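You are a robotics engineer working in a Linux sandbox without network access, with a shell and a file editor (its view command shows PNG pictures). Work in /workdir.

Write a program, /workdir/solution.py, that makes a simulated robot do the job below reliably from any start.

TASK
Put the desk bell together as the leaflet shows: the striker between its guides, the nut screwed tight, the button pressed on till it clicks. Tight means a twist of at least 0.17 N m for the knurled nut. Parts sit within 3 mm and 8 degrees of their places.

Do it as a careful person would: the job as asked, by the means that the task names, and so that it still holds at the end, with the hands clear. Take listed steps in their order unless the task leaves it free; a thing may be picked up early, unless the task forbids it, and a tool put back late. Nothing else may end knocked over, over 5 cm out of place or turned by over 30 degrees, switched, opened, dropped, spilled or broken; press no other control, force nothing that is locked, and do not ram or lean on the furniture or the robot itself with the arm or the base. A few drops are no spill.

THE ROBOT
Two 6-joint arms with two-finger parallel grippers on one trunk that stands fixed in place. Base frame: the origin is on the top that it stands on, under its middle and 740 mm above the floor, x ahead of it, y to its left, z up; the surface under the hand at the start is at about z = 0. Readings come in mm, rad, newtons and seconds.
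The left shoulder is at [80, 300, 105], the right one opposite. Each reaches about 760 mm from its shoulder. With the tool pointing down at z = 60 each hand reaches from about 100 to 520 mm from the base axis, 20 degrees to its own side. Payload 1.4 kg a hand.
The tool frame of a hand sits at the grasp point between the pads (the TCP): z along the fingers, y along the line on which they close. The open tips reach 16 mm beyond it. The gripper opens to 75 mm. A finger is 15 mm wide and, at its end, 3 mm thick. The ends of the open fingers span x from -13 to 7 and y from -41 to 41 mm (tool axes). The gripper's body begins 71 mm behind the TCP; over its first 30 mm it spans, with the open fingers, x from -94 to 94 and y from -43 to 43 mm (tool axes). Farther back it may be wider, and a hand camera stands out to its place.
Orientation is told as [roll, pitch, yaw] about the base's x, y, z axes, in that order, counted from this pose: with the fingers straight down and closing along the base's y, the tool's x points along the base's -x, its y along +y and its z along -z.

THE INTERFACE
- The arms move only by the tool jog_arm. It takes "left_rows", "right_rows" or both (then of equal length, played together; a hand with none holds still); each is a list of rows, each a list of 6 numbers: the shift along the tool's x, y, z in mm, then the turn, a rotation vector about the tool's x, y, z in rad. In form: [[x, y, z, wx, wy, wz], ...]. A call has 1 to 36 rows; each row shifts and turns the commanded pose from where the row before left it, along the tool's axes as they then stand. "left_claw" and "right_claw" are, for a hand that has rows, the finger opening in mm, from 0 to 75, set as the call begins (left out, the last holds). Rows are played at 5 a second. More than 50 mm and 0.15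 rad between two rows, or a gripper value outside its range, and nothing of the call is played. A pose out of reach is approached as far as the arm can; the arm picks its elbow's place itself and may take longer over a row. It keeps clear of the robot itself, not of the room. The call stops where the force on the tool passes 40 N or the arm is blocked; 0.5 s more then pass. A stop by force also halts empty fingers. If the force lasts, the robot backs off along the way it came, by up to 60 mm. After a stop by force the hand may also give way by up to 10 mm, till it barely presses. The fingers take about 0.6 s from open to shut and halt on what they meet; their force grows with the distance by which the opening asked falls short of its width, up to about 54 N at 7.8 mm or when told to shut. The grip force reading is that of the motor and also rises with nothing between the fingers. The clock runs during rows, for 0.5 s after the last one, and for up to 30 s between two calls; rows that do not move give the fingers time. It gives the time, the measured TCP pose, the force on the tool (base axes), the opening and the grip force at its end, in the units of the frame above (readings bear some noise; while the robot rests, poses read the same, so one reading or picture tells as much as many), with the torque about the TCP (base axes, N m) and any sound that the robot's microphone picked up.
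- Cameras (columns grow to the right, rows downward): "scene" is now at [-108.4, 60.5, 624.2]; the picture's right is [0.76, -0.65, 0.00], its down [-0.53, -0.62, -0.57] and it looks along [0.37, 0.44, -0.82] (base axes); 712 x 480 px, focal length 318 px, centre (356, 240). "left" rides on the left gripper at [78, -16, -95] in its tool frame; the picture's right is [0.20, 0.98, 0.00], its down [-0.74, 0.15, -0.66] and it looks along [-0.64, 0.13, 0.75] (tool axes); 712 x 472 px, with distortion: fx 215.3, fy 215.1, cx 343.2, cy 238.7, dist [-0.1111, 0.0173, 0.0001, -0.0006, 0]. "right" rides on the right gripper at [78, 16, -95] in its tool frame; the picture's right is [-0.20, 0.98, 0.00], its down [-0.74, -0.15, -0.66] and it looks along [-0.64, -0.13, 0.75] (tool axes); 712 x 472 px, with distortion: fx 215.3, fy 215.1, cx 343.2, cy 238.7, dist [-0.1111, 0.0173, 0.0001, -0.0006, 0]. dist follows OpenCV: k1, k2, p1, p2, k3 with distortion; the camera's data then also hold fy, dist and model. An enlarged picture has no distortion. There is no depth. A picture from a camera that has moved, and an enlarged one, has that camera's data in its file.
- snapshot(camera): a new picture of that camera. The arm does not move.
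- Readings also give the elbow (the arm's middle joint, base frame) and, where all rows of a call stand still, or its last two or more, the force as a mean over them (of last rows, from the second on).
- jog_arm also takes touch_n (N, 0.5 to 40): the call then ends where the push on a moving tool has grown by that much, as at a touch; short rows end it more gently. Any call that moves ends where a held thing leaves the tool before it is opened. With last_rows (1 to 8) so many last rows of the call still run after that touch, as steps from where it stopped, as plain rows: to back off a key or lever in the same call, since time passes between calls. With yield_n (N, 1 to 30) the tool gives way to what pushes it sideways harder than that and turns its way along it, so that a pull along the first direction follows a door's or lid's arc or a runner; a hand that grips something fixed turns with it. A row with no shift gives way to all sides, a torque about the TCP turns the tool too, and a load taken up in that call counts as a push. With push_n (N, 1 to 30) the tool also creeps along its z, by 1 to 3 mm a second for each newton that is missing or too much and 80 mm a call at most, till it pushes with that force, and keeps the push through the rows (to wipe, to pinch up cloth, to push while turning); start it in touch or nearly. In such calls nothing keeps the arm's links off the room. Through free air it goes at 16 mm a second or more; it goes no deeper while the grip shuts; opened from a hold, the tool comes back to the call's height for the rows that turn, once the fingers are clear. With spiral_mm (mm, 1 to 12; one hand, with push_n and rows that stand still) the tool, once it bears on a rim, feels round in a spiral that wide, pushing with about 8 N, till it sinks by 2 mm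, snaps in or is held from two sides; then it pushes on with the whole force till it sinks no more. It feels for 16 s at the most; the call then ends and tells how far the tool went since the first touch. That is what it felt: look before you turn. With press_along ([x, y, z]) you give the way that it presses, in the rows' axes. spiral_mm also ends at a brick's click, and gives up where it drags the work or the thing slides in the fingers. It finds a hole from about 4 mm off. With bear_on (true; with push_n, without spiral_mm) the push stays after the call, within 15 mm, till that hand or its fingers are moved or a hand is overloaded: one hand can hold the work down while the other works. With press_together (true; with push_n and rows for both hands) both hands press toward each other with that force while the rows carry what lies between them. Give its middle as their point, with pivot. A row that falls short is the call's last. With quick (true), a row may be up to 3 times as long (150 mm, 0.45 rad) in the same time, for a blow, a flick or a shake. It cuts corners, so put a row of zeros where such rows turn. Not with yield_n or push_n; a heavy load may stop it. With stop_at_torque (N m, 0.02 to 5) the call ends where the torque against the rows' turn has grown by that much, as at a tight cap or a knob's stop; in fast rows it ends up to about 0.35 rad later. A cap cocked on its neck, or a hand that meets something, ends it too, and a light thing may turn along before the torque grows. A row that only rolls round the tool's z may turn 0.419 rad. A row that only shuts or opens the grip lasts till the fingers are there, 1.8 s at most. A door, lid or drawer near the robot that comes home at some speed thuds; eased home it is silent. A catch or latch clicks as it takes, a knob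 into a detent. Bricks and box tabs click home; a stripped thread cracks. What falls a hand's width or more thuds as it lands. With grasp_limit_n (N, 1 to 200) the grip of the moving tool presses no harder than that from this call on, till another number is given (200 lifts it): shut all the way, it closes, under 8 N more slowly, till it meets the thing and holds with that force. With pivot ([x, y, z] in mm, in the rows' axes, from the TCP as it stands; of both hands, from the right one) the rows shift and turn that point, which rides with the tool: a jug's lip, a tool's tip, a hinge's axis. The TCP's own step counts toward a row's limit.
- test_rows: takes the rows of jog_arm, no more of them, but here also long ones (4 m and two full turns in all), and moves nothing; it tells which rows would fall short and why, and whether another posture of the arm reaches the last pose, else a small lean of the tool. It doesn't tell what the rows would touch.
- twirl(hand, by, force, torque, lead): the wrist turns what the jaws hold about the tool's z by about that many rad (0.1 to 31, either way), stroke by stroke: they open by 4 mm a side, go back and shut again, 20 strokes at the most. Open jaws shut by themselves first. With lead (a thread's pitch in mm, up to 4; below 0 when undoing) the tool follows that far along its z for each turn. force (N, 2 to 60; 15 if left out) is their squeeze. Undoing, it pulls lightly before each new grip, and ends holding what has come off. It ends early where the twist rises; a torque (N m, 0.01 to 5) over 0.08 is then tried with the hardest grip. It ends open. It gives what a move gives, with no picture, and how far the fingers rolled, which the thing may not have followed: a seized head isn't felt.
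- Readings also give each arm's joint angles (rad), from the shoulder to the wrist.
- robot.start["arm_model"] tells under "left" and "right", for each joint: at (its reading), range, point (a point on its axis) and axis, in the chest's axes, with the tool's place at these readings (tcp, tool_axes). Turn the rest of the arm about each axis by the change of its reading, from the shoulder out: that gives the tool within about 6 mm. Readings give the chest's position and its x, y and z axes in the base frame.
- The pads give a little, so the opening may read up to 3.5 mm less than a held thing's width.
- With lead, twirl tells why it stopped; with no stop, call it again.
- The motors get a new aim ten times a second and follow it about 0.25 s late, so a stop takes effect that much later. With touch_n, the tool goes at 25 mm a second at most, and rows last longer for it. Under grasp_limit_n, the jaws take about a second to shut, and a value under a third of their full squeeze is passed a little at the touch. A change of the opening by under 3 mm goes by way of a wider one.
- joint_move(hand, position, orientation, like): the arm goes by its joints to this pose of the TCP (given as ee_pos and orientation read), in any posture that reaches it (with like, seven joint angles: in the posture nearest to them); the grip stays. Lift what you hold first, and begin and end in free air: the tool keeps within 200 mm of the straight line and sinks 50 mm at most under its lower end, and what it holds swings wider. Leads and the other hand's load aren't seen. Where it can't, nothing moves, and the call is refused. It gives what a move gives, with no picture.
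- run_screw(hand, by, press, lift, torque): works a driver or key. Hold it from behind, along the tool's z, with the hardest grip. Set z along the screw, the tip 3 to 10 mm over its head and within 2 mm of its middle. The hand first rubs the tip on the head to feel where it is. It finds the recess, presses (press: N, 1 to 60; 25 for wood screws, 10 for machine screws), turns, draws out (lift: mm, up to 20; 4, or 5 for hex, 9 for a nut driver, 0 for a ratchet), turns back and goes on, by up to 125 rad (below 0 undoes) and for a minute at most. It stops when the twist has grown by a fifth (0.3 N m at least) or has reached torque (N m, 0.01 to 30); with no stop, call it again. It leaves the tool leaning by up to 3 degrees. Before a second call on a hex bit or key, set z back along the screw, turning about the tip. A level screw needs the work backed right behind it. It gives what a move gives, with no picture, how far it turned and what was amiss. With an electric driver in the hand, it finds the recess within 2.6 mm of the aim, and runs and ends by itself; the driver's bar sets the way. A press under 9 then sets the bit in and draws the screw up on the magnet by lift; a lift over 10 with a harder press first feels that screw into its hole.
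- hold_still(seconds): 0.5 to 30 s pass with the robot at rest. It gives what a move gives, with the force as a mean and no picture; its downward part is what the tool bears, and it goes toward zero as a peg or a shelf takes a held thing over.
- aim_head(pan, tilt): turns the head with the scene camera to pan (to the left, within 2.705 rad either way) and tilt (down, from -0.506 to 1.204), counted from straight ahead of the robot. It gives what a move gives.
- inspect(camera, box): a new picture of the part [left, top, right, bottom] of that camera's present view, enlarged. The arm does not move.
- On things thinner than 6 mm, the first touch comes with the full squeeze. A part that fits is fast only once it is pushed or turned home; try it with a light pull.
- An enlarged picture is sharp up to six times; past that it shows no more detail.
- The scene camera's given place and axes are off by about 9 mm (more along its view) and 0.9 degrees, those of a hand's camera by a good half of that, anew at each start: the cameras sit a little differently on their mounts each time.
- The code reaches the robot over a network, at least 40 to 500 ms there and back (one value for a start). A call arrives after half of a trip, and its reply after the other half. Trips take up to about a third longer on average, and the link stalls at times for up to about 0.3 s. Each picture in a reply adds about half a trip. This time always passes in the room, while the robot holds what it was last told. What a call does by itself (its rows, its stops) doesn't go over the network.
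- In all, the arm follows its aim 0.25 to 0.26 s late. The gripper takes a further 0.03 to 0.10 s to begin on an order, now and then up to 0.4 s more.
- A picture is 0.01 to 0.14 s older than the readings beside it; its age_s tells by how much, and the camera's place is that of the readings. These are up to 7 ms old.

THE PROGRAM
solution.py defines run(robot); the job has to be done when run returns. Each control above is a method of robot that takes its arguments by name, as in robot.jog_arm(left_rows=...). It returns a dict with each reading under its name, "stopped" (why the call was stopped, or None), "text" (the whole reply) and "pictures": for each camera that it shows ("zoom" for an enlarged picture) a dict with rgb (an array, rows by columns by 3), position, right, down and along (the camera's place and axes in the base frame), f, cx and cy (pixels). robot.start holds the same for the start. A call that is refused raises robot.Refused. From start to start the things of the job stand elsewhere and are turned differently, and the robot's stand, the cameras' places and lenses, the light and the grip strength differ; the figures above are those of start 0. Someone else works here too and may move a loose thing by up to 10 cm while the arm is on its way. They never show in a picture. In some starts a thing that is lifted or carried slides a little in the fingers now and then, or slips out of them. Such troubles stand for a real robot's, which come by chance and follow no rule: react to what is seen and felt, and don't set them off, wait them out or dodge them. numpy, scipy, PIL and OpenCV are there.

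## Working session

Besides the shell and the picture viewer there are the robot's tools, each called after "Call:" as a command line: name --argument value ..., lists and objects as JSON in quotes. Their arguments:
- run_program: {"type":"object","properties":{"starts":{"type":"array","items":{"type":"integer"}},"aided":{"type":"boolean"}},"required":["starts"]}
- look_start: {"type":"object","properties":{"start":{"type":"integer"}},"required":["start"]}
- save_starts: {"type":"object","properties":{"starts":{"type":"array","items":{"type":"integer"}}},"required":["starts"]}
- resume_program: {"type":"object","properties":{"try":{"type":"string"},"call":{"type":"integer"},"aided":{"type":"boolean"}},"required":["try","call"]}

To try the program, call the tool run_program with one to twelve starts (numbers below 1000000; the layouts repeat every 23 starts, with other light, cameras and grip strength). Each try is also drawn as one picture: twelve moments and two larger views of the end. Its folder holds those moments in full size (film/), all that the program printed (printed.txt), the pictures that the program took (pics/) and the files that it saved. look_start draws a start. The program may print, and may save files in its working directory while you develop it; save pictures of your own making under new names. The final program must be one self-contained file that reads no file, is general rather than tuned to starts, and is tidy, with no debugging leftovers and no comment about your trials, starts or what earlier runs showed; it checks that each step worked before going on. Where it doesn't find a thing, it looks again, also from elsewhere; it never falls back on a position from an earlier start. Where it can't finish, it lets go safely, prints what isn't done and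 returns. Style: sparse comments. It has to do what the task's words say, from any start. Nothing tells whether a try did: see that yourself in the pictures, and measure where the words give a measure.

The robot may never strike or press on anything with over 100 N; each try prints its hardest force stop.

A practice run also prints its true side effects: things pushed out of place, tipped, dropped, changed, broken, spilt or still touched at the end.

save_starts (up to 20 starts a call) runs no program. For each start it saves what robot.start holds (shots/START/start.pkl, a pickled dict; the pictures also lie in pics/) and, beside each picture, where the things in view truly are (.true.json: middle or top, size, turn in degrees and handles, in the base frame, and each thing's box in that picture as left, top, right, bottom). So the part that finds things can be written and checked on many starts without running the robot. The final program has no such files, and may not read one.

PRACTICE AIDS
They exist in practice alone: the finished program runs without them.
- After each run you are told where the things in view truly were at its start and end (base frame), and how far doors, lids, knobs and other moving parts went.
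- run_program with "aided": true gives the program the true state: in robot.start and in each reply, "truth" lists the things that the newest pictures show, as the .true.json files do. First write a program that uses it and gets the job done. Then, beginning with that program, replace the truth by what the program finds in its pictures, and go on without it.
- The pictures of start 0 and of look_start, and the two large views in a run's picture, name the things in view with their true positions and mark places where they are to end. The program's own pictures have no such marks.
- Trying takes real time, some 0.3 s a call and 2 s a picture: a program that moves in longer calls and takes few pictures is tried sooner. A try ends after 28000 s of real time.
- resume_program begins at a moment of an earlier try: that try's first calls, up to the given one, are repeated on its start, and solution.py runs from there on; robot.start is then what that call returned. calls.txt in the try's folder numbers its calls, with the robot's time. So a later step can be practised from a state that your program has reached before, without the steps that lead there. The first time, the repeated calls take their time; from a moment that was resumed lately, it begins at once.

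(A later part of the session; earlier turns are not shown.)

Call:
resume_program --try "014_start0" --call 197

```text
start 0: the program ran to its end; ended at 457 s after 67 calls; force stops 0; side effects: bell nut is still touched; picture: runs/016_start0/film.png
truly, at the start (base frame, mm): bell foot middle [376.0, 316.0, 28.0], turned -31.0 degrees; bell striker middle [333.0, 417.0, 8.0], turned 178.0 degrees; bell spacer middle [422.0, 439.0, 11.0], turned 176.0 degrees; fibre washer middle [515.0, 464.0, 16.0], turned -131.0 degrees; bell gong middle [199.0, 180.0, 14.0], turned 120.0 degrees; bell plunger middle [581.0, 539.0, 36.0], turned -131.0 degrees; knurled nut middle [257.0, 392.0, 5.0], turned -163.0 degrees; bell button middle [155.0, 297.0, 6.0], turned 129.0 degrees; bell leaflet middle [563.0, 111.0, 133.0], turned -135.0 degrees; bell parts board middle [548.0, 502.0, 13.0], turned -131.0 degrees
truly, at the end (base frame, mm): bell foot middle [381.0, 300.0, 28.0], turned 155.0 degrees; bell gong middle [381.0, 300.0, 31.0], turned 94.0 degrees; bell plunger middle [581.0, 540.0, 36.0], turned -131.0 degrees; knurled nut middle [381.0, 300.0, 50.0], turned 68.0 degrees; bell button middle [155.0, 297.0, 6.0], turned 129.0 degrees; bell leaflet middle [563.0, 111.0, 133.0], turned -135.0 degrees; bell parts board middle [548.0, 502.0, 13.0], turned -131.0 degrees
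0.03, -0.06, 0.04] [4.1, 0.2, 1.5] []
  off [-0.22  0.78  0.09]
 381.6 [23] foot 0.581 True [384.82 311.    -0.33] -31.664 moved [0.12 0.02 0.  ] sur 2.512 scale 1.002
 381.6 [24] nut 0.745 [ 0.11 -0.11 45.41] [ 0.03 -0.26] height 45.666
 389.5 [25] foot 0.566 True [384.91 311.01  -0.34] -31.664 moved [ 0.09  0.   -0.02] sur 6.252 scale 1.001
 389.5 [26] nut 0.769 [ 0.2   0.25 45.78] [-0.5   0.06] height 45.767
  back [-1.68 -1.14 -0.47] 1.749698759386707
  back [-0.49 -0.46 -0.55]
checkpoint s5 after call 241
  width 24.1 6.7
turned -3.568001569901682 lag [-6.36 -2.37  3.52  5.6   7.9  -9.86] wrench [-1.72  2.07 -0.44 -0.28 -0.4  -0.18] [0.0, -0.01, 0.08] [4.0, -0.3, 0.5] []
  off [1.81 1.12 0.54]
 402.2 [27] foot 0.612 True [385.22 310.88  -0.35] -31.664 moved [ 0.31 -0.12 -0.01] sur 10.209 scale 1.001
 402.2 [28] nut 0.741 [ 0.23 -0.02 44.16] [ 0.16 -0.11] height 44.401
 409.9 [29] foot 0.579 True [385.39 310.88  -0.37] -31.664 moved [ 0.18 -0.01 -0.01] sur 6.512 scale 1.000
 409.9 [30] nut 0.782 [ 0.36  0.14 44.94] [-0.37  0.09] height 44.650
  back [-1.16 -0.33  0.71] 1.7501230238161332
  back [-0.34  0.34  0.46]
checkpoint s6 after call 248
  width 24.5 6.5
turned -3.5769311609716405 lag [ -7.15   3.96   0.73  -0.02  14.15 -22.25] wrench [ 1.14  2.37 -0.47 -0.25  0.25 -0.19] [-0.01, -0.05, 0.13] [3.2, 0.5, 1.2] []
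  off [ 0.3  -3.85  0.81]
 422.3 [31] foot 0.533 True [384.89 310.87  -0.38] -31.664 moved [-0.5  -0.01 -0.01] sur 25.015 scale 0.993
 422.3 [32] nut 0.759 [ 0.12 -0.04 44.43] [ 0.13 -0.28] height 44.617
 430.0 [33] foot 0.473 True [386.05 307.88  -0.02] -31.664 moved [ 1.16 -2.99  0.35] sur 0.978 scale 0.999
 430.0 [34] nut 0.760 [-0.34 -0.06 44.59] [-0.5   0.04] height 45.051
  back [-0.57  2.01 -0.82] 1.747706642348765
  back [-0.01  1.06 -0.57]
checkpoint s7 after call 257
  width 24.5 6.9
turned -3.5902586884073773 lag [ -7.94   2.3   -0.73   3.61  11.76 -10.11] wrench [ 1.23  2.15  0.14 -0.26  0.31 -0.06] [-0.06, -0.01, 0.09] [4.9, -0.7, 2.4] []
  off [0.46 0.27 0.73]
 445.0 [35] foot 0.530 True [384.93 305.76   0.01] -31.664 moved [-1.12 -2.12  0.03] sur 28.758 scale 0.994
 445.0 [36] nut 0.767 [ 0.3  -0.62 43.61] [ 0.16 -0.28] height 44.573
 452.9 [37] foot 0.559 True [385.93 304.71   0.  ] -31.664 moved [ 1.   -1.05 -0.01] sur 25.677 scale 1.000
 452.9 [38] nut 0.779 [ 0.27 -1.21 44.04] [-0.28 -0.  ] height 42.968
  back [-0.12 -0.65 -1.95] 1.7645610987341955
  back [-0.12 -0.65 -1.95]
checkpoint s8 after call 263
  width 23.8 6.8
```

```bash
cd /workdir && cat runs/016_start0/printed.txt | cut -c1-220
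```

```text
 268.8 [1] foot 0.524 True [378.17 318.21   0.12] -31.664 moved [-0.3   1.4   0.12] sur 10.980 scale 1.003
 268.8 [2] nut 0.791 [ 0.68 -0.48 50.04] [-0.44  0.4 ] height 48.994
turned -3.4723470934174383 lag [ 5.21  3.25  0.75 19.5  13.97 -0.55] wrench [ 0.71 -1.4   0.35  0.4   0.38  0.04] [0.04, 0.09, 0.07] [3.9, -0.7, 1.6] []
  off [ 4.95 -5.27  0.48]
 278.4 [3] foot 0.584 True [382.77 312.79  -0.05] -31.664 moved [ 4.6  -5.42 -0.17] sur 3.313 scale 0.999
 278.4 [4] nut 0.744 [ 0.2  -0.06 48.52] [ 0.18 -0.41] height 48.810
 286.3 [5] foot 0.564 True [384.08 311.83  -0.17] -31.664 moved [ 1.31 -0.96 -0.11] sur 10.937 scale 1.000
 286.3 [6] nut 0.778 [ 0.18  0.08 49.12] [-0.54  0.12] height 49.044
  back [-0.74 -1.9   0.33] 1.7564521976613328
  back [-0.03 -0.25 -0.11]
checkpoint s0 after call 206
  width 24.1 6.6
turned -3.596647765059606 lag [ -7.08  -0.85   3.33  -3.16  -0.97 -17.86] wrench [-1.24  2.46 -0.86 -0.43 -0.37 -0.24] [0.06, -0.07, 0.06] [3.8, -0.3, 1.6] []
  off [-0.33 -1.06  0.14]
 300.8 [7] foot 0.582 True [383.61 311.53  -0.17] -31.664 moved [-0.47 -0.3  -0.01] sur 13.079 scale 0.999
 300.8 [8] nut 0.739 [ 0.05  0.34 47.64] [ 0.04 -0.29] height 47.347
 308.6 [9] foot 0.565 True [384.01 311.29  -0.21] -31.664 moved [ 0.4  -0.24 -0.04] sur 6.156 scale 1.001
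 308.6 [10] nut 0.774 [ 0.1   0.16 48.48] [-0.39  0.1 ] height 48.528
  back [-0.58 -0.58  0.98] 1.7393653994988931
  back [ 0.05 -0.26  1.04]
checkpoint s1 after call 213
  width 24.5 6.6
turned -3.5745556790184776 lag [ -2.32   1.09   2.13  -1.14   3.06 -14.41] wrench [-0.35  1.07 -0.63 -0.14 -0.11 -0.16] [-0.05, -0.01, 0.06] [3.2, -0.8, 0.9] []
  off [ 0.01 -2.18  0.53]
 321.0 [11] foot 0.562 True [383.8  311.21  -0.21] -31.664 moved [-0.21 -0.08  0.01] sur 6.607 scale 1.000
 321.0 [12] nut 0.707 [ 0.24 -0.01 47.24] [ 0.06 -0.39] height 47.509
 328.7 [13] foot 0.524 True [384.36 311.06  -0.24] -31.664 moved [ 0.56 -0.15 -0.03] sur 15.083 scale 1.003
 328.7 [14] nut 0.777 [ 0.32  0.01 48.14] [-0.42 -0.03] height 47.808
  back [-1.93 -1.74 -0.63] 1.7339454019458354
  back [-0.45 -0.52 -0.65]
checkpoint s2 after call 220
  width 24.5 6.6
turned -3.550744248400929 lag [  0.5   -2.03   5.78  -8.85 -17.55 -13.13] wrench [-2.74  0.54 -1.59 -0.24 -0.78 -0.25] [0.01, -0.11, 0.07] [3.1, -0.1, 1.8] []
  off [-1.29 -1.4   0.3 ]
 341.3 [15] foot 0.544 True [384.08 311.06  -0.24] -31.664 moved [-0.28 -0.   -0.  ] sur 14.887 scale 1.000
 341.3 [16] nut 0.715 [ 0.13 -0.02 46.65] [ 0.  -0.4] height 46.837
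 349.2 [17] foot 0.521 True [384.5  310.99  -0.28] -31.664 moved [ 0.42 -0.06 -0.04] sur 23.074 scale 1.003
 349.2 [18] nut 0.817 [ 0.48 -0.1  47.42] [-0.53 -0.03] height 46.850
  back [-2.43 -0.47 -0.54] 1.7485496252890282
  back [-0.06  0.64 -0.88]
checkpoint s3 after call 227
  width 24.1 6.4
turned -3.5541437038800257 lag [ -6.77  -1.81   4.69  -3.13  12.89 -18.  ] wrench [-2.02  2.47 -1.11 -0.29 -0.58 -0.28] [0.04, -0.1, 0.05] [2.4, -0.4, 2.4] []
  off [-0.74 -0.54  0.36]
 361.6 [19] foot 0.575 True [384.51 311.02  -0.29] -31.664 moved [ 0.02  0.03 -0.01] sur 2.178 scale 1.000
 361.6 [20] nut 0.750 [ 0.15 -0.11 46.07] [ 0.04 -0.38] height 46.365
 369.3 [21] foot 0.523 True [384.7  310.99  -0.33] -31.664 moved [ 0.19 -0.04 -0.04] sur 9.298 scale 1.000
 369.3 [22] nut 0.773 [ 0.18  0.08 46.42] [-0.48 -0.02] height 46.311
  back [-1.93 -1.08  0.69] 1.7426647059296267
  back [ 0.17 -0.42  0.33]
checkpoint s4 after call 234
  width 24.5 6.6
turned -3.5462070534095407 lag [ -5.34   0.59   0.4    1.01  12.69 -10.09] wrench [ 0.21  1.63 -0.1  -0.16  0.04 -0.1 ] [0.03, -0.06, 0.04] [4.1, 0.2, 1.5] []
  off [-0.22  0.78  0.09]
 381.6 [23] foot 0.581 True [384.82 311.    -0.33] -31.664 moved [0.12 0.02 0.  ] sur 2.512 scale 1.002
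 381.6 [24] nut 0.745 [ 0.11 -0.11 45.41] [ 0.03 -0.26] height 45.666
 389.5 [25] foot 0.566 True [384.91 311.01  -0.34] -31.664 moved [ 0.09  0.   -0.02] sur 6.252 scale 1.001
 389.5 [26] nut 0.769 [ 0.2   0.25 45.78] [-0.5   0.06] height 45.767
  back [-1.68 -1.14 -0.47] 1.749698759386707
  back [-0.49 -0.46 -0.55]
checkpoint s5 after call 241
  width 24.1 6.7
turned -3.568001569901682 lag [-6.36 -2.37  3.52  5.6   7.9  -9.86] wrench [-1.72  2.07 -0.44 -0.28 -0.4  -0.18] [0.0, -0.01, 0.08] [4.0, -0.3, 0.5] []
  off [1.81 1.12 0.54]
 402.2 [27] foot 0.612 True [385.22 310.88  -0.35] -31.664 moved [ 0.31 -0.12 -0.01] sur 10.209 scale 1.001
 402.2 [28] nut 0.741 [ 0.23 -0.02 44.16] [ 0.16 -0.11] height 44.401
 409.9 [29] foot 0.579 True [385.39 310.88  -0.37] -31.664 moved [ 0.18 -0.01 -0.01] sur 6.512 scale 1.000
 409.9 [30] nut 0.782 [ 0.36  0.14 44.94] [-0.37  0.09] height 44.650
  back [-1.16 -0.33  0.71] 1.7501230238161332
  back [-0.34  0.34  0.46]
checkpoint s6 after call 248
  width 24.5 6.5
turned -3.5769311609716405 lag [ -7.15   3.96   0.73  -0.02  14.15 -22.25] wrench [ 1.14  2.37 -0.47 -0.25  0.25 -0.19] [-0.01, -0.05, 0.13] [3.2, 0.5, 1.2] []
  off [ 0.3  -3.85  0.81]
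 422.3 [31] foot 0.533 True [384.89 310.87  -0.38] -31.664 moved [-0.5  -0.01 -0.01] sur 25.015 scale 0.993
 422.3 [32] nut 0.759 [ 0.12 -0.04 44.43] [ 0.13 -0.28] height 44.617
 430.0 [33] foot 0.473 True [386.05 307.88  -0.02] -31.664 moved [ 1.16 -2.99  0.35] sur 0.978 scale 0.999
 430.0 [34] nut 0.760 [-0.34 -0.06 44.59] [-0.5   0.04] height 45.051
  back [-0.57  2.01 -0.82] 1.747706642348765
  back [-0.01  1.06 -0.57]
checkpoint s7 after call 257
  width 24.5 6.9
turned -3.5902586884073773 lag [ -7.94   2.3   -0.73   3.61  11.76 -10.11] wrench [ 1.23  2.15  0.14 -0.26  0.31 -0.06] [-0.06, -0.01, 0.09] [4.9, -0.7, 2.4] []
  off [0.46 0.27 0.73]
 445.0 [35] foot 0.530 True [384.93 305.76   0.01] -31.664 moved [-1.12 -2.12  0.03] sur 28.758 scale 0.994
 445.0 [36] nut 0.767 [ 0.3  -0.62 43.61] [ 0.16 -0.28] height 44.573
 452.9 [37] foot 0.559 True [385.93 304.71   0.  ] -31.664 moved [ 1.   -1.05 -0.01] sur 25.677 scale 1.000
 452.9 [38] nut 0.779 [ 0.27 -1.21 44.04] [-0.28 -0.  ] height 42.968
  back [-0.12 -0.65 -1.95] 1.7645610987341955
  back [-0.12 -0.65 -1.95]
checkpoint s8 after call 263
  width 23.8 6.8
```

```bash
cd /workdir && ls && wc -l src/*.py && cat mk.sh && cat src/a_kin.py src/b_vis.py
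```

```text
an1.py
an2.py
an3.py
arm0.py
cal0.py
cal1.py
dev.py
exp.py
geo.py
geo2.py
geo3.py
geo4.py
kin.py
mk.sh
mont.py
ov.py
pics
runs
shots
solution.py
src
start0
tab.py
tmp
view.py
vis.py
  140 src/a_kin.py
  188 src/b_vis.py
   50 src/c_parts.py
  226 src/d_body.py
  136 src/e_plan.py
  251 src/g_job.py
   13 src/t1.py
   48 src/t2.py
   72 src/z_dev.py
 1124 total
cd /workdir/src; cat [a-h]_*.py z_dev.py > ../solution.py
if [ -n "$2" ]; then echo "CP = '$(cat ../runs/$2*/cp_$3.txt)'" >> ../solution.py; grep "checkpoint $3" ../runs/$2*/printed.txt; fi
cat $1 >> ../solution.py; python -c "import ast;ast.parse(open('../solution.py').read())"
import itertools

import cv2
import numpy as np
from scipy.spatial.transform import Rotation as Rot

PI = np.pi
UP = np.array([0.0, 0.0, 1.0])
DOWN = np.diag([-1.0, 1.0, -1.0])


class Failed(Exception):
    pass


def rot(v):
    return cv2.Rodrigues(np.asarray(v, float).reshape(3, 1))[0]


def rotvec(R):
    return Rot.from_matrix(R).as_rotvec()


def pose(R, p):
    T = np.eye(4)
    T[:3, :3], T[:3, 3] = R, p
    return T


def inv(T):
    return pose(T[:3, :3].T, -T[:3, :3].T @ T[:3, 3])


def apply(T, P):
    return np.asarray(P, float) @ T[:3, :3].T + T[:3, 3]


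def unit(v):
    return np.asarray(v, float) / np.linalg.norm(v)


def shifted(T, d):
    return pose(T[:3, :3], T[:3, 3] + d)


def upright(p=(0, 0, 0), yaw=0.0):
    return pose(rot(UP * yaw), p)


def yaw_of(T):
    return np.arctan2(T[1, 0], T[0, 0])


def lean_of(T):
    return np.arccos(np.clip(T[2, 2], -1, 1))


def wrap(a):
    return (a + PI) % (2 * PI) - PI


def read_pose(r):
    return pose(Rot.from_euler('xyz', r['left_orientation']).as_matrix() @ DOWN, r['left_ee_pos'])


def camera_pose(pic):
    return pose(Rot.from_matrix(np.c_[pic['right'], pic['down'], pic['along']]).as_matrix(), pic['position'])


class Chain:
    """The left arm's six joints, from the model that the robot gives."""

    def __init__(self, start):
        m, live = start['arm_model']['left'], [0, 1, 3, 4, 5, 6]
        C, c = np.array(start['chest axes'], float).T, np.array(start['chest position'], float)
        self.q0 = np.array(m['at'])[live]
        self.lo, self.hi = np.array(m['range'])[live].T
        self.axes = np.array([unit(C @ m['axis'][j]) for j in live])
        self.points = np.array([C @ m['point'][j] + c for j in live])
        self.T0 = pose(Rot.from_matrix(C @ np.array(m['tool_axes']).T).as_matrix(), C @ m['tcp'] + c)
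        T, _, p = self.frames(np.array([0, 0, 1, 1, 1, 0]) * PI / 2)
        wrist = np.array([p[5, 0], p[5, 1], p[4, 2]])
        self.base, self.level, self.wrist = p[0, :2], T[:3, :3], apply(inv(T), wrist)
        flat = [x[0] - p[0, 0] + 1j * x[2] for x in (p[1], p[2], p[3], wrist)]
        self.shoulder, (self.upper, self.fore, self.neck) = flat[0], np.diff(flat)

    def frames(self, q):
        R, p = np.eye(3), np.zeros(3)
        axes, points = [], []
        for a, o, d in zip(self.axes, self.points, q - self.q0):
            axes.append(R @ a)
            points.append(R @ o + p)
            S = rot(a * d)
            R, p = R @ S, p + R @ (o - S @ o)
        return pose(R, p) @ self.T0, np.array(axes), np.array(points)

    def fk(self, q):
        return self.frames(q)[0]

    def jacobian(self, q, X):
        _, axes, points = self.frames(q)
        return np.vstack([np.cross(axes, X - points).T, axes.T])

    def weight(self, q):
        """Rough torque of gravity on each joint, N m."""
        T, axes, p = self.frames(q)
        centres = np.array([(p[1] + p[2]) / 2, (p[2] + p[3]) / 2, p[4], p[5], apply(T, [-35, 0, -110])])
        mass = np.array([1.4, 1.0, 0.45, 0.4, 0.8]) * (np.arange(1, 6) >= np.arange(6)[:, None])
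        moment = mass @ centres - mass.sum(1)[:, None] * p
        return 0.00981 * (moment[:, 0] * axes[:, 1] - moment[:, 1] * axes[:, 0])

    def rough(self, T):
        """Joint angles for a tool pose, elbow up; None where the arm is too short."""
        w = apply(T, self.wrist)
        d = w[:2] - self.base
        az = np.arctan2(d[1], d[0])
        E = rot(-az * UP) @ T[:3, :3] @ self.level.T
        pitch, roll = np.arctan2(E[0, 2], E[2, 2]), np.arcsin(np.clip(-E[1, 2], -1, 1))
        v = np.hypot(*d) + 1j * w[2] - self.neck * np.exp(-1j * pitch) - self.shoulder
        a, b = abs(self.upper), abs(self.fore)
        c = (a * a + abs(v) ** 2 - b * b) / (2 * a * abs(v))
        if abs(c) >= 0.995:
            return None
        upper = a * np.exp(1j * (np.angle(v) + np.arccos(c)))
        q2, q23 = np.angle(self.upper / upper), np.angle(self.fore / (v - upper))
        return np.array([-az, q2, q23 - q2 + PI / 2, pitch - q23 + PI / 2, roll + PI / 2, np.arctan2(E[1, 0], E[1, 1])])

    def solve(self, T, q=None):
        q = self.rough(T) if q is None else q
        if q is None:
            raise Failed('a pose is out of reach')
        for _ in range(3):
            A = self.fk(q)
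            gap = np.r_[T[:3, 3] - A[:3, 3], rotvec(T[:3, :3] @ A[:3, :3].T)]
            q = q + np.linalg.lstsq(self.jacobian(q, A[:3, 3]), gap, rcond=1e-5)[0]
        return q

    def polar(self, p):
        d = p[:2] - self.base
        return np.hypot(*d), np.arctan2(d[1], d[0])


class Lathe:
    """A solid of revolution: (radius, height, sharp) corners, running out, up and in."""

    def __init__(self, corners, at=(0, 0, 0), step=0.5):
        p = np.array(corners, float)
        self.r, self.z, self.sharp = p.T
        self.at = np.array(at, float)
        d = np.roll(p[:, :2], -1, 0) - p[:, :2]
        self.length = np.maximum(np.hypot(*d.T), 1e-6)
        self.d = d / self.length[:, None]
        self.n = np.c_[self.d[:, 1], -self.d[:, 0]]
        count = (2 * PI * self.r / step).astype(int)
        self.ring = np.repeat(np.arange(len(p)), count)
        self.angle = np.concatenate([(np.arange(k) + 0.37 * i % 1) * 2 * PI / max(k, 1) for i, k in enumerate(count)])
        count = np.round(self.length / step).astype(int) * (self.r + np.roll(self.r, -1) > 0) * (abs(self.n[:, 0]) > 0.05)
        self.wall = np.repeat(np.arange(len(p)), count)
        self.share = np.concatenate([(np.arange(k) + 0.5) / max(k, 1) for k in count])
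        self.z0 = self.z.min() - 0.3
        grid = np.zeros((int((self.z.max() - self.z0) * 10) + 5, int(self.r.max() * 10) + 5), np.uint8)
        cv2.fillPoly(grid, [np.int32(np.c_[self.r, self.z - self.z0] * 160)], 1, shift=4)
        self.grid = cv2.erode(grid, np.ones((3, 3), np.uint8)).astype(bool)

    def edges(self, eye):
        eye = eye - self.at
        rho, phi, h = np.hypot(eye[0], eye[1]) + 1e-6, np.arctan2(eye[1], eye[0]), eye[2]
        i, t = self.ring, self.angle
        a, b = (n[:, 0] * (rho * np.cos(t) - self.r[i]) + n[:, 1] * (h - self.z[i]) > 0 for n in (self.n[i - 1], self.n[i]))
        keep = (a != b) | (a & (self.sharp[i] > 0))
        i, t, j = i[keep], t[keep] + phi, self.wall
        c = (self.n[j, 0] * self.r[j] - self.n[j, 1] * (h - self.z[j])) / (self.n[j, 0] * rho)
        keep = abs(c) < 1
        j, s, u = np.tile(j[keep], 2), np.tile(self.share[keep], 2), phi + np.r_[np.arccos(c[keep]), -np.arccos(c[keep])]
        k, s, w = np.r_[i, j], np.r_[np.zeros(len(i)), s * self.length[j]], np.r_[t, u]
        r, z = self.r[k] + s * self.d[k, 0], self.z[k] + s * self.d[k, 1]
        along = np.r_[np.c_[-np.sin(t), np.cos(t), 0 * t], np.c_[self.d[j, 0] * np.cos(u), self.d[j, 0] * np.sin(u), self.d[j, 1]]]
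        return np.c_[r * np.cos(w), r * np.sin(w), z] + self.at, along

    def holds(self, X):
        X = X - self.at.astype(np.float32)
        i = np.clip((X[..., 2] - self.z0) * 10 + 0.5, 0, self.grid.shape[0] - 1).astype(np.int32)
        j = np.minimum(np.hypot(X[..., 0], X[..., 1]) * 10 + 0.5, self.grid.shape[1] - 1).astype(np.int32)
        return self.grid[i, j]


class Wire:
    """Straight edges along the given runs of corners, and a test for what lies inside their solid."""

    def __init__(self, runs, holds=lambda X: np.zeros(X.shape[:-1], bool), step=0.5):
        P, D = [], []
        for run in runs:
            for a, b in zip(run, run[1:]):
                k = max(1, int(np.linalg.norm(np.subtract(b, a)) / step))
                P.append(a + np.outer((np.arange(k) + 0.5) / k, np.subtract(b, a)))
                D.append(np.tile(unit(np.subtract(b, a)), (k, 1)))
        self.P, self.D, self.holds = np.concatenate(P), np.concatenate(D), holds

    def edges(self, eye):
        return self.P, self.D


def rectangle(x0, x1, y0, y1, z):
    return [(x0, y0, z), (x1, y0, z), (x1, y1, z), (x0, y1, z), (x0, y0, z)]


MARCH = np.r_[np.arange(0.4, 8, 0.6), np.arange(8, 75, 1.5)].astype(np.float32)


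def outline(solids, eye, hiding=()):
    """Edge points and their directions as seen from eye; hiding lists (solids, pose in this frame) in the way."""
    P, D = (np.concatenate(x) for x in zip(*(s.edges(eye) for s in solids)))
    ray = eye - P
    ray /= np.linalg.norm(ray, axis=1, keepdims=True)
    X = (P[:, None] + ray[:, None] * MARCH[:, None]).astype(np.float32)
    hidden = np.zeros(len(P), bool)
    for group, T in [(solids, np.eye(4))] + list(hiding):
        Y = (X - T[:3, 3].astype(np.float32)) @ T[:3, :3].astype(np.float32)
        for s in group:
            hidden |= s.holds(Y).any(1)
    return P[~hidden], D[~hidden]


class View:
    """A picture without distortion; poses given to its methods are in its camera's frame."""

    def __init__(self, pic):
        self.rgb, self.f, self.c = pic['rgb'], pic['f'], np.array([pic['cx'], pic['cy']]) - 0.5
        self.size = np.array(self.rgb.shape[1::-1])
        x = np.sqrt(self.rgb.astype(np.float32) + 6)
        x *= 10 / np.percentile(x[::8, ::8], 75)
        self.img = cv2.GaussianBlur(x @ np.float32([[.3, 1.1, .5], [.5, -1.1, .5], [.2, 0, -1]]), (0, 0), 0.8)
        self.evidence = {}

    def pixel(self, X):
        return self.c + self.f * X[..., :2] / np.maximum(X[..., 2:], 1.0)

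    def draw(self, solids, T, hiding=(), margin=2):
        back = inv(T)
        P, D = outline(solids, back[:3, 3], [(s, back @ H) for s, H in hiding])
        u = self.pixel(apply(T, P))
        d = self.pixel(apply(T, P + 0.1 * D)) - u
        n = np.c_[d[:, 1], -d[:, 0]] / (np.linalg.norm(d, axis=1, keepdims=True) + 1e-9)
        ok = ((u > margin) & (u < self.size - 1 - margin)).all(1)
        return P[ok], u[ok], n[ok]

    def probe(self, u, n, reach):
        """Offset along n and strength of the likeliest edge within reach pixels."""
        s = np.arange(-reach - 2, reach + 3, dtype=np.float32)
        line = 0
        for side in (-2, -1, 0, 1, 2):
            g = np.float32((u + side * np.c_[-n[:, 1], n[:, 0]])[:, None] + n[:, None] * s[:, None])
            line = line + cv2.remap(self.img, g[..., 0], g[..., 1], cv2.INTER_LINEAR, borderMode=cv2.BORDER_REPLICATE) / 5
        g = np.linalg.norm(line[:, 2:] - line[:, :-2], axis=2) / 2
        mid = g[:, 1:-1]
        peak = (mid >= g[:, :-2]) & (mid > g[:, 2:])
        k = np.argmax(peak * mid / (mid + 0.15) * np.exp(-0.5 * (s[2:-2] / (0.8 * reach)) ** 2), 1)
        i = np.arange(len(u))
        a, b, c = g[i, k], g[i, k + 1], g[i, k + 2]
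        return s[2:-2][k] + np.clip(0.5 * (a - c) / np.minimum(a - 2 * b + c, -1e-6), -0.5, 0.5), b * peak[i, k]

    def refine(self, solids, T, lean=0.01, spin=1e-3, hiding=(), reaches=(6, 4, 3, 2, 2)):
        """The pose that lays the outline on the picture's edges, and the share of the outline that meets one."""
        first, W = T, 1 / np.r_[30, 30, 30, lean, lean, spin] ** 2
        for reach in reaches:
            P, u, n = self.draw(solids, T, hiding)
            if len(P) < 15:
                return T, 0.0
            off, g = self.probe(u, n, reach)
            goal, strong = (u * n).sum(1) + off, g ** 2 / (g ** 2 + 0.07 ** 2)
            for _ in range(4):
                X = apply(T, P)
                e = goal - (self.pixel(X) * n).sum(1)
                a = np.c_[n, -(n * X[:, :2]).sum(1) / X[:, 2]] * (self.f / X[:, 2:]) @ T[:3, :3]
                J = np.c_[a, np.cross(P, a)]
                w = 0.3 * strong / (1 + (e / (0.3 * reach)) ** 2) ** 2
                D = inv(T) @ first
                d = np.linalg.solve(J.T @ (J * w[:, None]) + np.diag(W), J.T @ (w * e) + W * np.r_[D[:3, 3], rotvec(D[:3, :3])])
                T = T @ pose(rot(d[3:]), d[:3])
        return T, float(np.mean(strong * np.exp(-0.5 * (e / 0.8) ** 2)))

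    def maps(self, k):
        """Edge evidence in twelve directions at 1/k size."""
        if k not in self.evidence:
            img = cv2.resize(self.img, None, fx=1 / k, fy=1 / k, interpolation=cv2.INTER_AREA)
            img = cv2.GaussianBlur(img, (0, 0), 0.5)
            gx, gy = cv2.Sobel(img, -1, 1, 0, scale=1 / 8), cv2.Sobel(img, -1, 0, 1, scale=1 / 8)
            xx, xy, yy = (gx * gx).sum(2), (gx * gy).sum(2), (gy * gy).sum(2)
            self.evidence[k] = []
            for a in np.arange(12) * PI / 12:
                c, s = np.float32(np.cos(a)), np.float32(np.sin(a))
                g = np.sqrt(np.maximum(c * c * xx + 2 * c * s * xy + s * s * yy, 0))
                g = np.maximum(g - 1.5 * np.sqrt(np.maximum(xx + yy - g * g, 0)), 0)
                g = g / (g + 0.12)
                self.evidence[k].append(cv2.GaussianBlur(g, (0, 0), 0.7) - 0.7 * cv2.GaussianBlur(g, (0, 0), 4))
        return self.evidence[k]

    def seek(self, solids, guesses, span, hiding=(), best=3, k=3):
        """Slides each guessed pose up to span mm across the picture; gives the best few poses."""
        R = int(np.clip(span * self.f / guesses[0][2, 3] / k, 2, 120))
        pad = 2 * R + 2
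        maps = [cv2.copyMakeBorder(m, pad, pad, pad, pad, cv2.BORDER_CONSTANT, value=0.02) for m in self.maps(k)]
        found = []
        for T in guesses:
            P, u, n = self.draw(solids, T, hiding, margin=-R * k)
            if len(P) < 15:
                continue
            pick = np.linspace(0, len(P) - 1, min(len(P), 220)).astype(int)
            way = np.round(np.arctan2(n[pick, 1], n[pick, 0]) * 12 / PI).astype(int) % 12
            S = np.zeros((2 * R + 1, 2 * R + 1), np.float32)
            for (x, y), m in zip(np.round((u[pick] + 0.5) / k - 0.5).astype(int) + pad, way):
                S += maps[m][y - R:y + R + 1, x - R:x + R + 1]
            depth = apply(T, P.mean(0))[2]
            for _ in range(2):
                y, x = np.unravel_index(S.argmax(), S.shape)
                found.append((S[y, x] / len(pick), shifted(T, np.array([x - R, y - R, 0]) * k * depth / self.f)))
                cv2.circle(S, (int(x), int(y)), 4, -1e3, -1)
        return [T for _, T in sorted(found, key=lambda c: -c[0])[:best]]

    def find(self, solids, guesses, span, hiding=(), best=3, k=3, **freedom):
        tries = self.seek(solids, guesses, span, hiding, best, k) if span else guesses
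        fits = [self.refine(solids, T, hiding=hiding, **freedom) for T in tries]
        return max(fits, key=lambda c: c[1], default=(guesses[0], 0.0))


def at_depths(T, point, scales):
    """The pose moved along the line of sight to one of its points."""
    return [shifted(T, apply(T, point) * (s - 1)) for s in scales]
```

```bash
cd /workdir && cat src/c_parts.py src/d_body.py
```

```text
# Shapes in mm, each standing on z = 0 with its axis along z.

def tube(radius, height, bore, mouth=0.85):
    return Lathe([(bore + mouth, 0, 0), (radius, 0, 0), (radius, height, 1), (bore + mouth, height, 1),
                  (bore, height - mouth, 1), (bore, mouth, 0)])


def fingers(width, margin=0.4):
    def holds(X):
        x, y, up = X[..., 0], abs(X[..., 1]) - width / 2, 15.7 - X[..., 2]
        return np.min([up, y - 0.1, np.maximum(2.7 + 0.178 * up, 0.415 * up - 3.8) - y, 6.7 - x, 0.8 * x + 4.4 + 0.62 * up], 0) > -margin

    corners = [(-29.4, 0.1, -15), (-5.5, 0.1, 15.6), (6.1, 0.1, 15.74), (6.7, 2.76, 15.8), (6.7, 7.72, -12), (6.7, 18.53, -38)]
    return [Wire([[(x, s * (width / 2 + y), z) for x, y, z in corners] for s in (-1, 1)], holds, step=0.7)]


class Part:
    """tips: height of the fingertips when it is gripped; entry: height of the place that first meets the bell;
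    seat: its height on the bell; rest: its height where it waits."""

    def __init__(self, name, solids, radius, height, tips=0.0, squeeze=20, entry=0.0, seat=0.0, rest=0.0):
        self.name, self.solids, self.radius, self.height = name, solids, radius, height
        self.tips, self.squeeze, self.entry, self.seat, self.rest = tips, squeeze, entry, seat, rest
        self.middle = UP * height * 0.7


POST_TOP = 55.0
HAMMER = np.array([17.75, 0, 0])
TIP = np.array([0, 0, 15.8])

GUIDES = Wire([rectangle(12.9, 23.1, s * 6.36, s * 8.93, 18.2) for s in (-1, 1)])
FOOT = Part('foot', [Lathe([(0, 0, 0), (42, 0, 0), (42, 6.2, 1), (36, 11.2, 0), (26, 12.5, 0), (0, 12.5, 0)], step=1.2),
                     Lathe([(0, 12.5, 0), (4.9, 12.5, 0), (4.9, 42.4, 1), (4.9, 53.6, 0), (3.9, 55, 1), (3.35, 55, 1),
                            (2.44, 53.8, 1), (2.44, 20, 0), (0, 20, 0)])], 42, POST_TOP)
STRIKER = Part('striker', [tube(8.95, 4, 5.3), Lathe([(0, 0, 0), (5.5, 0, 0), (5.5, 13.2, 0), (4, 15.1, 1), (0, 15.1, 0)], HAMMER)],
               8.95, 15, tips=0.0, seat=13)
SPACER = Part('spacer', [tube(8.44, 22, 5.32)], 8.44, 22, tips=13.5, seat=17)
WASHER = Part('washer', [Lathe([(5.37, 0, 0), (10.96, 0, 0), (10.96, 4.05, 1), (5.37, 4.05, 1)])], 11, 4, tips=-2.0, squeeze=12, seat=39, rest=14)
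GONG = Part('gong', [Lathe([(27.5, 0, 0), (29, 0, 0), (29, 7, 0), (28.9, 9, 0), (28.6, 11, 0), (28, 13, 0), (27.2, 15, 0), (26.1, 17, 0),
                           (24.7, 19, 0), (23.45, 20.5, 0), (22, 22, 0), (20.3, 23.35, 0), (18.3, 24.6, 0), (15.5, 25.9, 0),
                           (12.5, 26.8, 0), (9, 27.45, 0), (5.35, 27.8, 1), (5.35, 26.5, 0)], step=0.9)],
            29, 28, tips=0.0, entry=26.3, seat=17)
NUT = Part('nut', [tube(12.43, 9.6, 5.13)], 12.5, 10, tips=1.5, seat=45)
PLUNGER = Part('plunger', [Lathe([(0, 19, 0), (2, 19, 0), (2, 39, 0), (4.5, 39, 0), (4.5, 49, 1), (2, 49, 0), (2, 54, 0),
                                  (1.14, 55, 1), (0, 55, 0)], step=0.4)], 4.5, 55, tips=40.5, seat=16, rest=8)
BUTTON = Part('button', [Lathe([(0, 0, 0), (8, 0, 0), (8, 9.9, 1), (5, 12, 0), (0, 12, 0)])], 8, 12, tips=2.0, squeeze=40, seat=65)
ORDER = [STRIKER, SPACER, WASHER, GONG, NUT, PLUNGER, BUTTON]
STRIKER.middle = np.array([6.0, 0, 4])


class Body:
    """Where the hand and its camera truly are: a Kalman filter, fed with sightings of the thing at hand.

    State: each joint's offset, sag under weight, play and passing error; the camera's turn about the fingertips;
    the place of the thing."""

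    SLOP = np.array([1.0, 1.2, 1.2, 2.0, 2.0, 2.0]) / 1000

    def __init__(self, chain, mount):
        self.chain, self.seat, self.thing, self.last = chain, mount, None, chain.q0
        self.x = np.r_[np.zeros(6), np.array([0, 0.7, 2, 7, 8, 0]) / 1000, 0.42, 0.03, 0.1, 0.08, 0.08, 0.03, np.zeros(12)]
        self.P = np.diag(np.r_[np.array([10, 20, 25, 35, 35, 35, 0, 1, 1, 3, 3, 0]) / 1000, 0.12, np.full(5, 0.05),
                               self.SLOP, np.full(3, 0.005), np.ones(3)] ** 2)

    @property
    def play(self):
        return self.x[12:18]

    @property
    def mount(self):
        R = rot(self.x[24:27])
        return pose(R, TIP - R @ TIP) @ self.seat

    def offset(self, q):
        return self.x[:6] + self.x[6:12] * self.chain.weight(q) + self.x[18:24]

    def links(self, q, aim):
        return q + self.offset(q) - self.play * np.clip(aim - q, -0.05, 0.05)

    def moved(self, q):
        keep = np.ones(30)
        keep[18:24] = np.exp(-abs(q - self.last) / 0.15 - abs(q - self.last).max() / 0.4)
        self.x, self.P, self.last = self.x * keep, self.P * np.outer(keep, keep), q
        self.P[18:24, 18:24] += np.diag((1 - keep[18:24] ** 2) * self.SLOP ** 2)

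    def expect(self, thing, p, across, height):
        self.thing, self.x[27:] = thing, p
        self.P[27:], self.P[:, 27:] = 0, 0
        self.P[27:, 27:] = np.diag([across, across, height]) ** 2

    def learn(self, q, aim, point, lift, depth, axis=None):
        """Takes in a point (camera frame) seen lift mm above the thing's foot, and perhaps the upright's direction.
        Returns False, and changes nothing, where that is too unlike what is known."""
        x0, loads = self.x.copy(), np.r_[np.ones(6), self.chain.weight(q), -np.clip(aim - q, -0.05, 0.05), np.ones(6)]
        n = 3 if axis is None else 5
        for _ in range(3):
            T, axes, points = self.chain.frames(self.links(q, aim))
            C = T @ self.mount
            W, a = apply(C, point), C[:3, :3] @ (UP if axis is None else axis)
            axes = np.r_[axes, T[:3, :3].T]
            J = np.r_[np.cross(axes, W - np.r_[points, [apply(T, TIP)] * 3]).T, np.cross(axes, a).T[:2]]
            H = np.c_[np.tile(J[:, :6], 4) * loads, J[:, 6:], -np.eye(5, 3)][:n]
            sight = np.r_[W - C[:3, 3], 0, 0] * depth
            R = (np.diag([0.12, 0.12, 0.12, 0.005, 0.005]) ** 2 + np.outer(sight, sight))[:n, :n]
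            r = np.r_[self.x[27:] + UP * lift - W, -a[:2]][:n] + H @ (self.x - x0)
            S = np.linalg.inv(H @ self.P @ H.T + R)
            K = self.P @ H.T @ S
            self.x = x0 + K @ r
        self.surprise = r @ S @ r
        if self.surprise > 30:
            self.x = x0
            return False
        self.P = self.P - K @ H @ self.P
        self.P = (self.P + self.P.T) / 2
        return True


class Arm:
    """Moves the left arm by true joint angles, leading each joint by its friction."""

    LEAST = np.array([2.5, 12, 8, 8, 7, 6]) / 1000

    def __init__(self, robot):
        self.robot, self.chain = robot, Chain(robot.start)
        self.lens = robot.start['pictures']['left']
        self.body = Body(self.chain, inv(read_pose(robot.start)) @ camera_pose(self.lens))
        self.q = self.chain.q0
        self.take(robot.start)
        self.aim, self.extra = self.q.copy(), np.zeros((3, 6))

    def take(self, reply):
        self.reply, self.width = reply, reply['left_grip_width']
        self.q = self.chain.solve(read_pose(reply), np.array(reply['left_joint angles'])[[0, 1, 3, 4, 5, 6]])
        self.body.moved(self.q)
        return reply

    @property
    def links(self):
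        return self.body.links(self.q, self.aim)

    @property
    def tool(self):
        return self.chain.fk(self.links)

    @property
    def camera(self):
        return self.tool @ self.body.mount

    def slack(self, links):
        if links is None:
            return -1.0
        q = links - self.body.x[:6]
        return min((q - self.chain.lo).min(), (self.chain.hi - q).min()) - 0.045

    def friction(self, q, way):
        load = abs(self.chain.weight(q))
        band = (np.array([9, 10, 8, 18.5, 19, 16]) + np.array([0, 2, 2, 9, 7, 0]) * load) / 1000
        return np.array([2, -3, -3, 0, 1, 1]) / 1000 + way * band + self.extra[way.astype(int), range(6)]

    def aims(self, path):
        """The motors' aims for a path of true angles; a joint that has nowhere to go is left slack."""
        held, way, out = self.links, np.zeros(6), []
        for links in path:
            d = links - held
            go = (abs(d) > 0.002) | (d * way > 0)
            way, held = np.sign(d) * go, np.where(go, links, held)
            out.append(held - self.body.offset(held) + (1 + self.body.play) * self.friction(held, way))
        return out, way

    def rows(self, aims):
        rows, last, T = [], self.aim, self.chain.fk(self.aim)
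        for aim in aims:
            D = inv(T) @ self.chain.fk(aim)
            n = int(max(np.linalg.norm(D[:3, 3]) / 46, np.linalg.norm(rotvec(D[:3, :3])) / 0.14)) + 1
            for q in np.linspace(last, aim, n + 1)[1:]:
                D, T = inv(T), self.chain.fk(q)
                D = D @ T
                rows.append((q, np.r_[D[:3, 3], rotvec(D[:3, :3])].tolist()))
            last = aim
        return rows

    def play(self, aims, **options):
        rows, self.heard = self.rows(aims), ''
        for i in range(0, len(rows), 36):
            reply = self.take(self.robot.jog_arm(left_rows=[row for _, row in rows[i:i + 36]], **options))
            self.aim, self.heard = rows[i:i + 36][-1][0], self.heard + reply['text']
            if reply['stopped']:
                self.aim = self.q.copy()
                return False
        return True

    def follow(self, path, free=True, **options):
        aims, way = self.aims(path)
        before = self.q
        done = self.play(aims, **options)
        if done and free:
            miss = self.aim - self.q - self.friction(self.q, way)
            told = ((self.q - before) * way > 0.012) & (abs(miss) < 0.015)
            self.extra[way.astype(int), range(6)] += 0.25 * miss * told
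        return done

    def steps(self, A, B, speed):
        far = max(np.linalg.norm(B[:3, 3] - A[:3, 3]), 330 * np.linalg.norm(rotvec(A[:3, :3].T @ B[:3, :3])))
        n = max(3, int(np.ceil(5 * far / speed)))
        return 0.5 - 0.5 * np.cos(PI * np.arange(1, n + 1) / n)

    def straight(self, T, speed=50, start=None):
        A = self.tool if start is None else start
        turn = rotvec(A[:3, :3].T @ T[:3, :3])
        return [self.chain.solve(pose(A[:3, :3] @ rot(turn * s), A[:3, 3] + (T[:3, 3] - A[:3, 3]) * s))
                for s in self.steps(A, T, speed)]

    def swing(self, a, b, speed=150):
        return [a + (b - a) * s for s in self.steps(self.chain.fk(a), self.chain.fk(b), speed)]

    def line(self, T, speed=50, **options):
        return self.follow(self.straight(T, speed), **options)

    def grip(self, opening, rows=3, **options):
        self.play([self.aim] * rows, left_claw=float(np.clip(opening, 0, 75)), **options)
        return self.width

    def sink(self, point, depth):
        """Lowers a point of the tool by the shoulder alone, which keeps the other joints from jerking."""
        links = self.links
        turn = -depth / self.chain.jacobian(links, apply(self.tool, point))[2, 1]
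        return self.follow([links + np.eye(6)[1] * turn * s for s in (0.3, 0.7, 1)], free=False)

    def aside(self, point, target):
        """How far a point of the tool would pass from the target if it sank to it."""
        X = apply(self.tool, point)
        way = self.chain.jacobian(self.links, (X + target) / 2)[:3, 1]
        return (target - X - way * (target - X)[2] / way[2])[:2]

    def centre(self, point, target, within, tries=6, spin=0.0):
        """Brings a point of the tool over the target by steps of the joints that can make them most finely."""
        least = self.LEAST.copy()
        for _ in range(tries):
            miss, links = self.aside(point, target), self.links
            if np.linalg.norm(miss) < within:
                return True
            J = self.chain.jacobian(links, apply(self.tool, point))
            J[:2] -= np.outer(J[:2, 1] / J[2, 1], J[2])
            J *= np.array([1, 1, 0.12, 12, 12, spin + 1])[:, None]
            goal, best = np.r_[miss, np.zeros(4)], (miss @ miss, np.zeros(6))
            for joints in itertools.chain(*(itertools.combinations((0, 2, 3, 4, 5), n) for n in (1, 2))):
                j, step = list(joints), np.zeros(6)
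                step[j] = np.linalg.lstsq(J[:, j], goal, rcond=None)[0]
                step = np.sign(step) * np.maximum(abs(step), least)
                cost = ((J @ step - goal) ** 2).sum() + ((J[:2, j] * 0.3 * least[j]) ** 2).sum()
                if cost < best[0] and self.slack(links + step) > -0.02:
                    best = cost, step
            step = best[1]
            if not step.any():
                break
            self.follow([links + step] * 2, free=False)
            least = np.where((self.links - links) * step < 0.3 * step ** 2, abs(step) + 0.3 * least, least)
        return np.linalg.norm(self.aside(point, target)) < within

    def picture(self, points):
        """An enlarged picture from the hand that holds these points (camera frame)."""
        x = points[:, :2] / np.maximum(points[:, 2:], 0.3 * np.linalg.norm(points, axis=1, keepdims=True))
        rr, (k1, k2) = np.minimum((x * x).sum(1, keepdims=True), 3), self.lens['dist'][:2]
        u = [self.lens['cx'], self.lens['cy']] + self.lens['f'] * x * (1 + k1 * rr + k2 * rr * rr)
        return enlarge(self.robot, 'left', self.lens, u)


def enlarge(robot, camera, whole, pixels):
    size = np.array(whole['rgb'].shape[1::-1])
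    lo, hi = np.clip(pixels.min(0), 0, size), np.clip(pixels.max(0), 0, size)
    half = size / 2 * np.clip(((hi - lo) / size).max(), 1 / 6, 1)
    mid = np.clip((lo + hi) / 2, half, size - half)
    box = [int(round(x)) for x in np.r_[mid - half, mid + half]]
    return robot.inspect(camera=camera, box=box)['pictures']['zoom']
```

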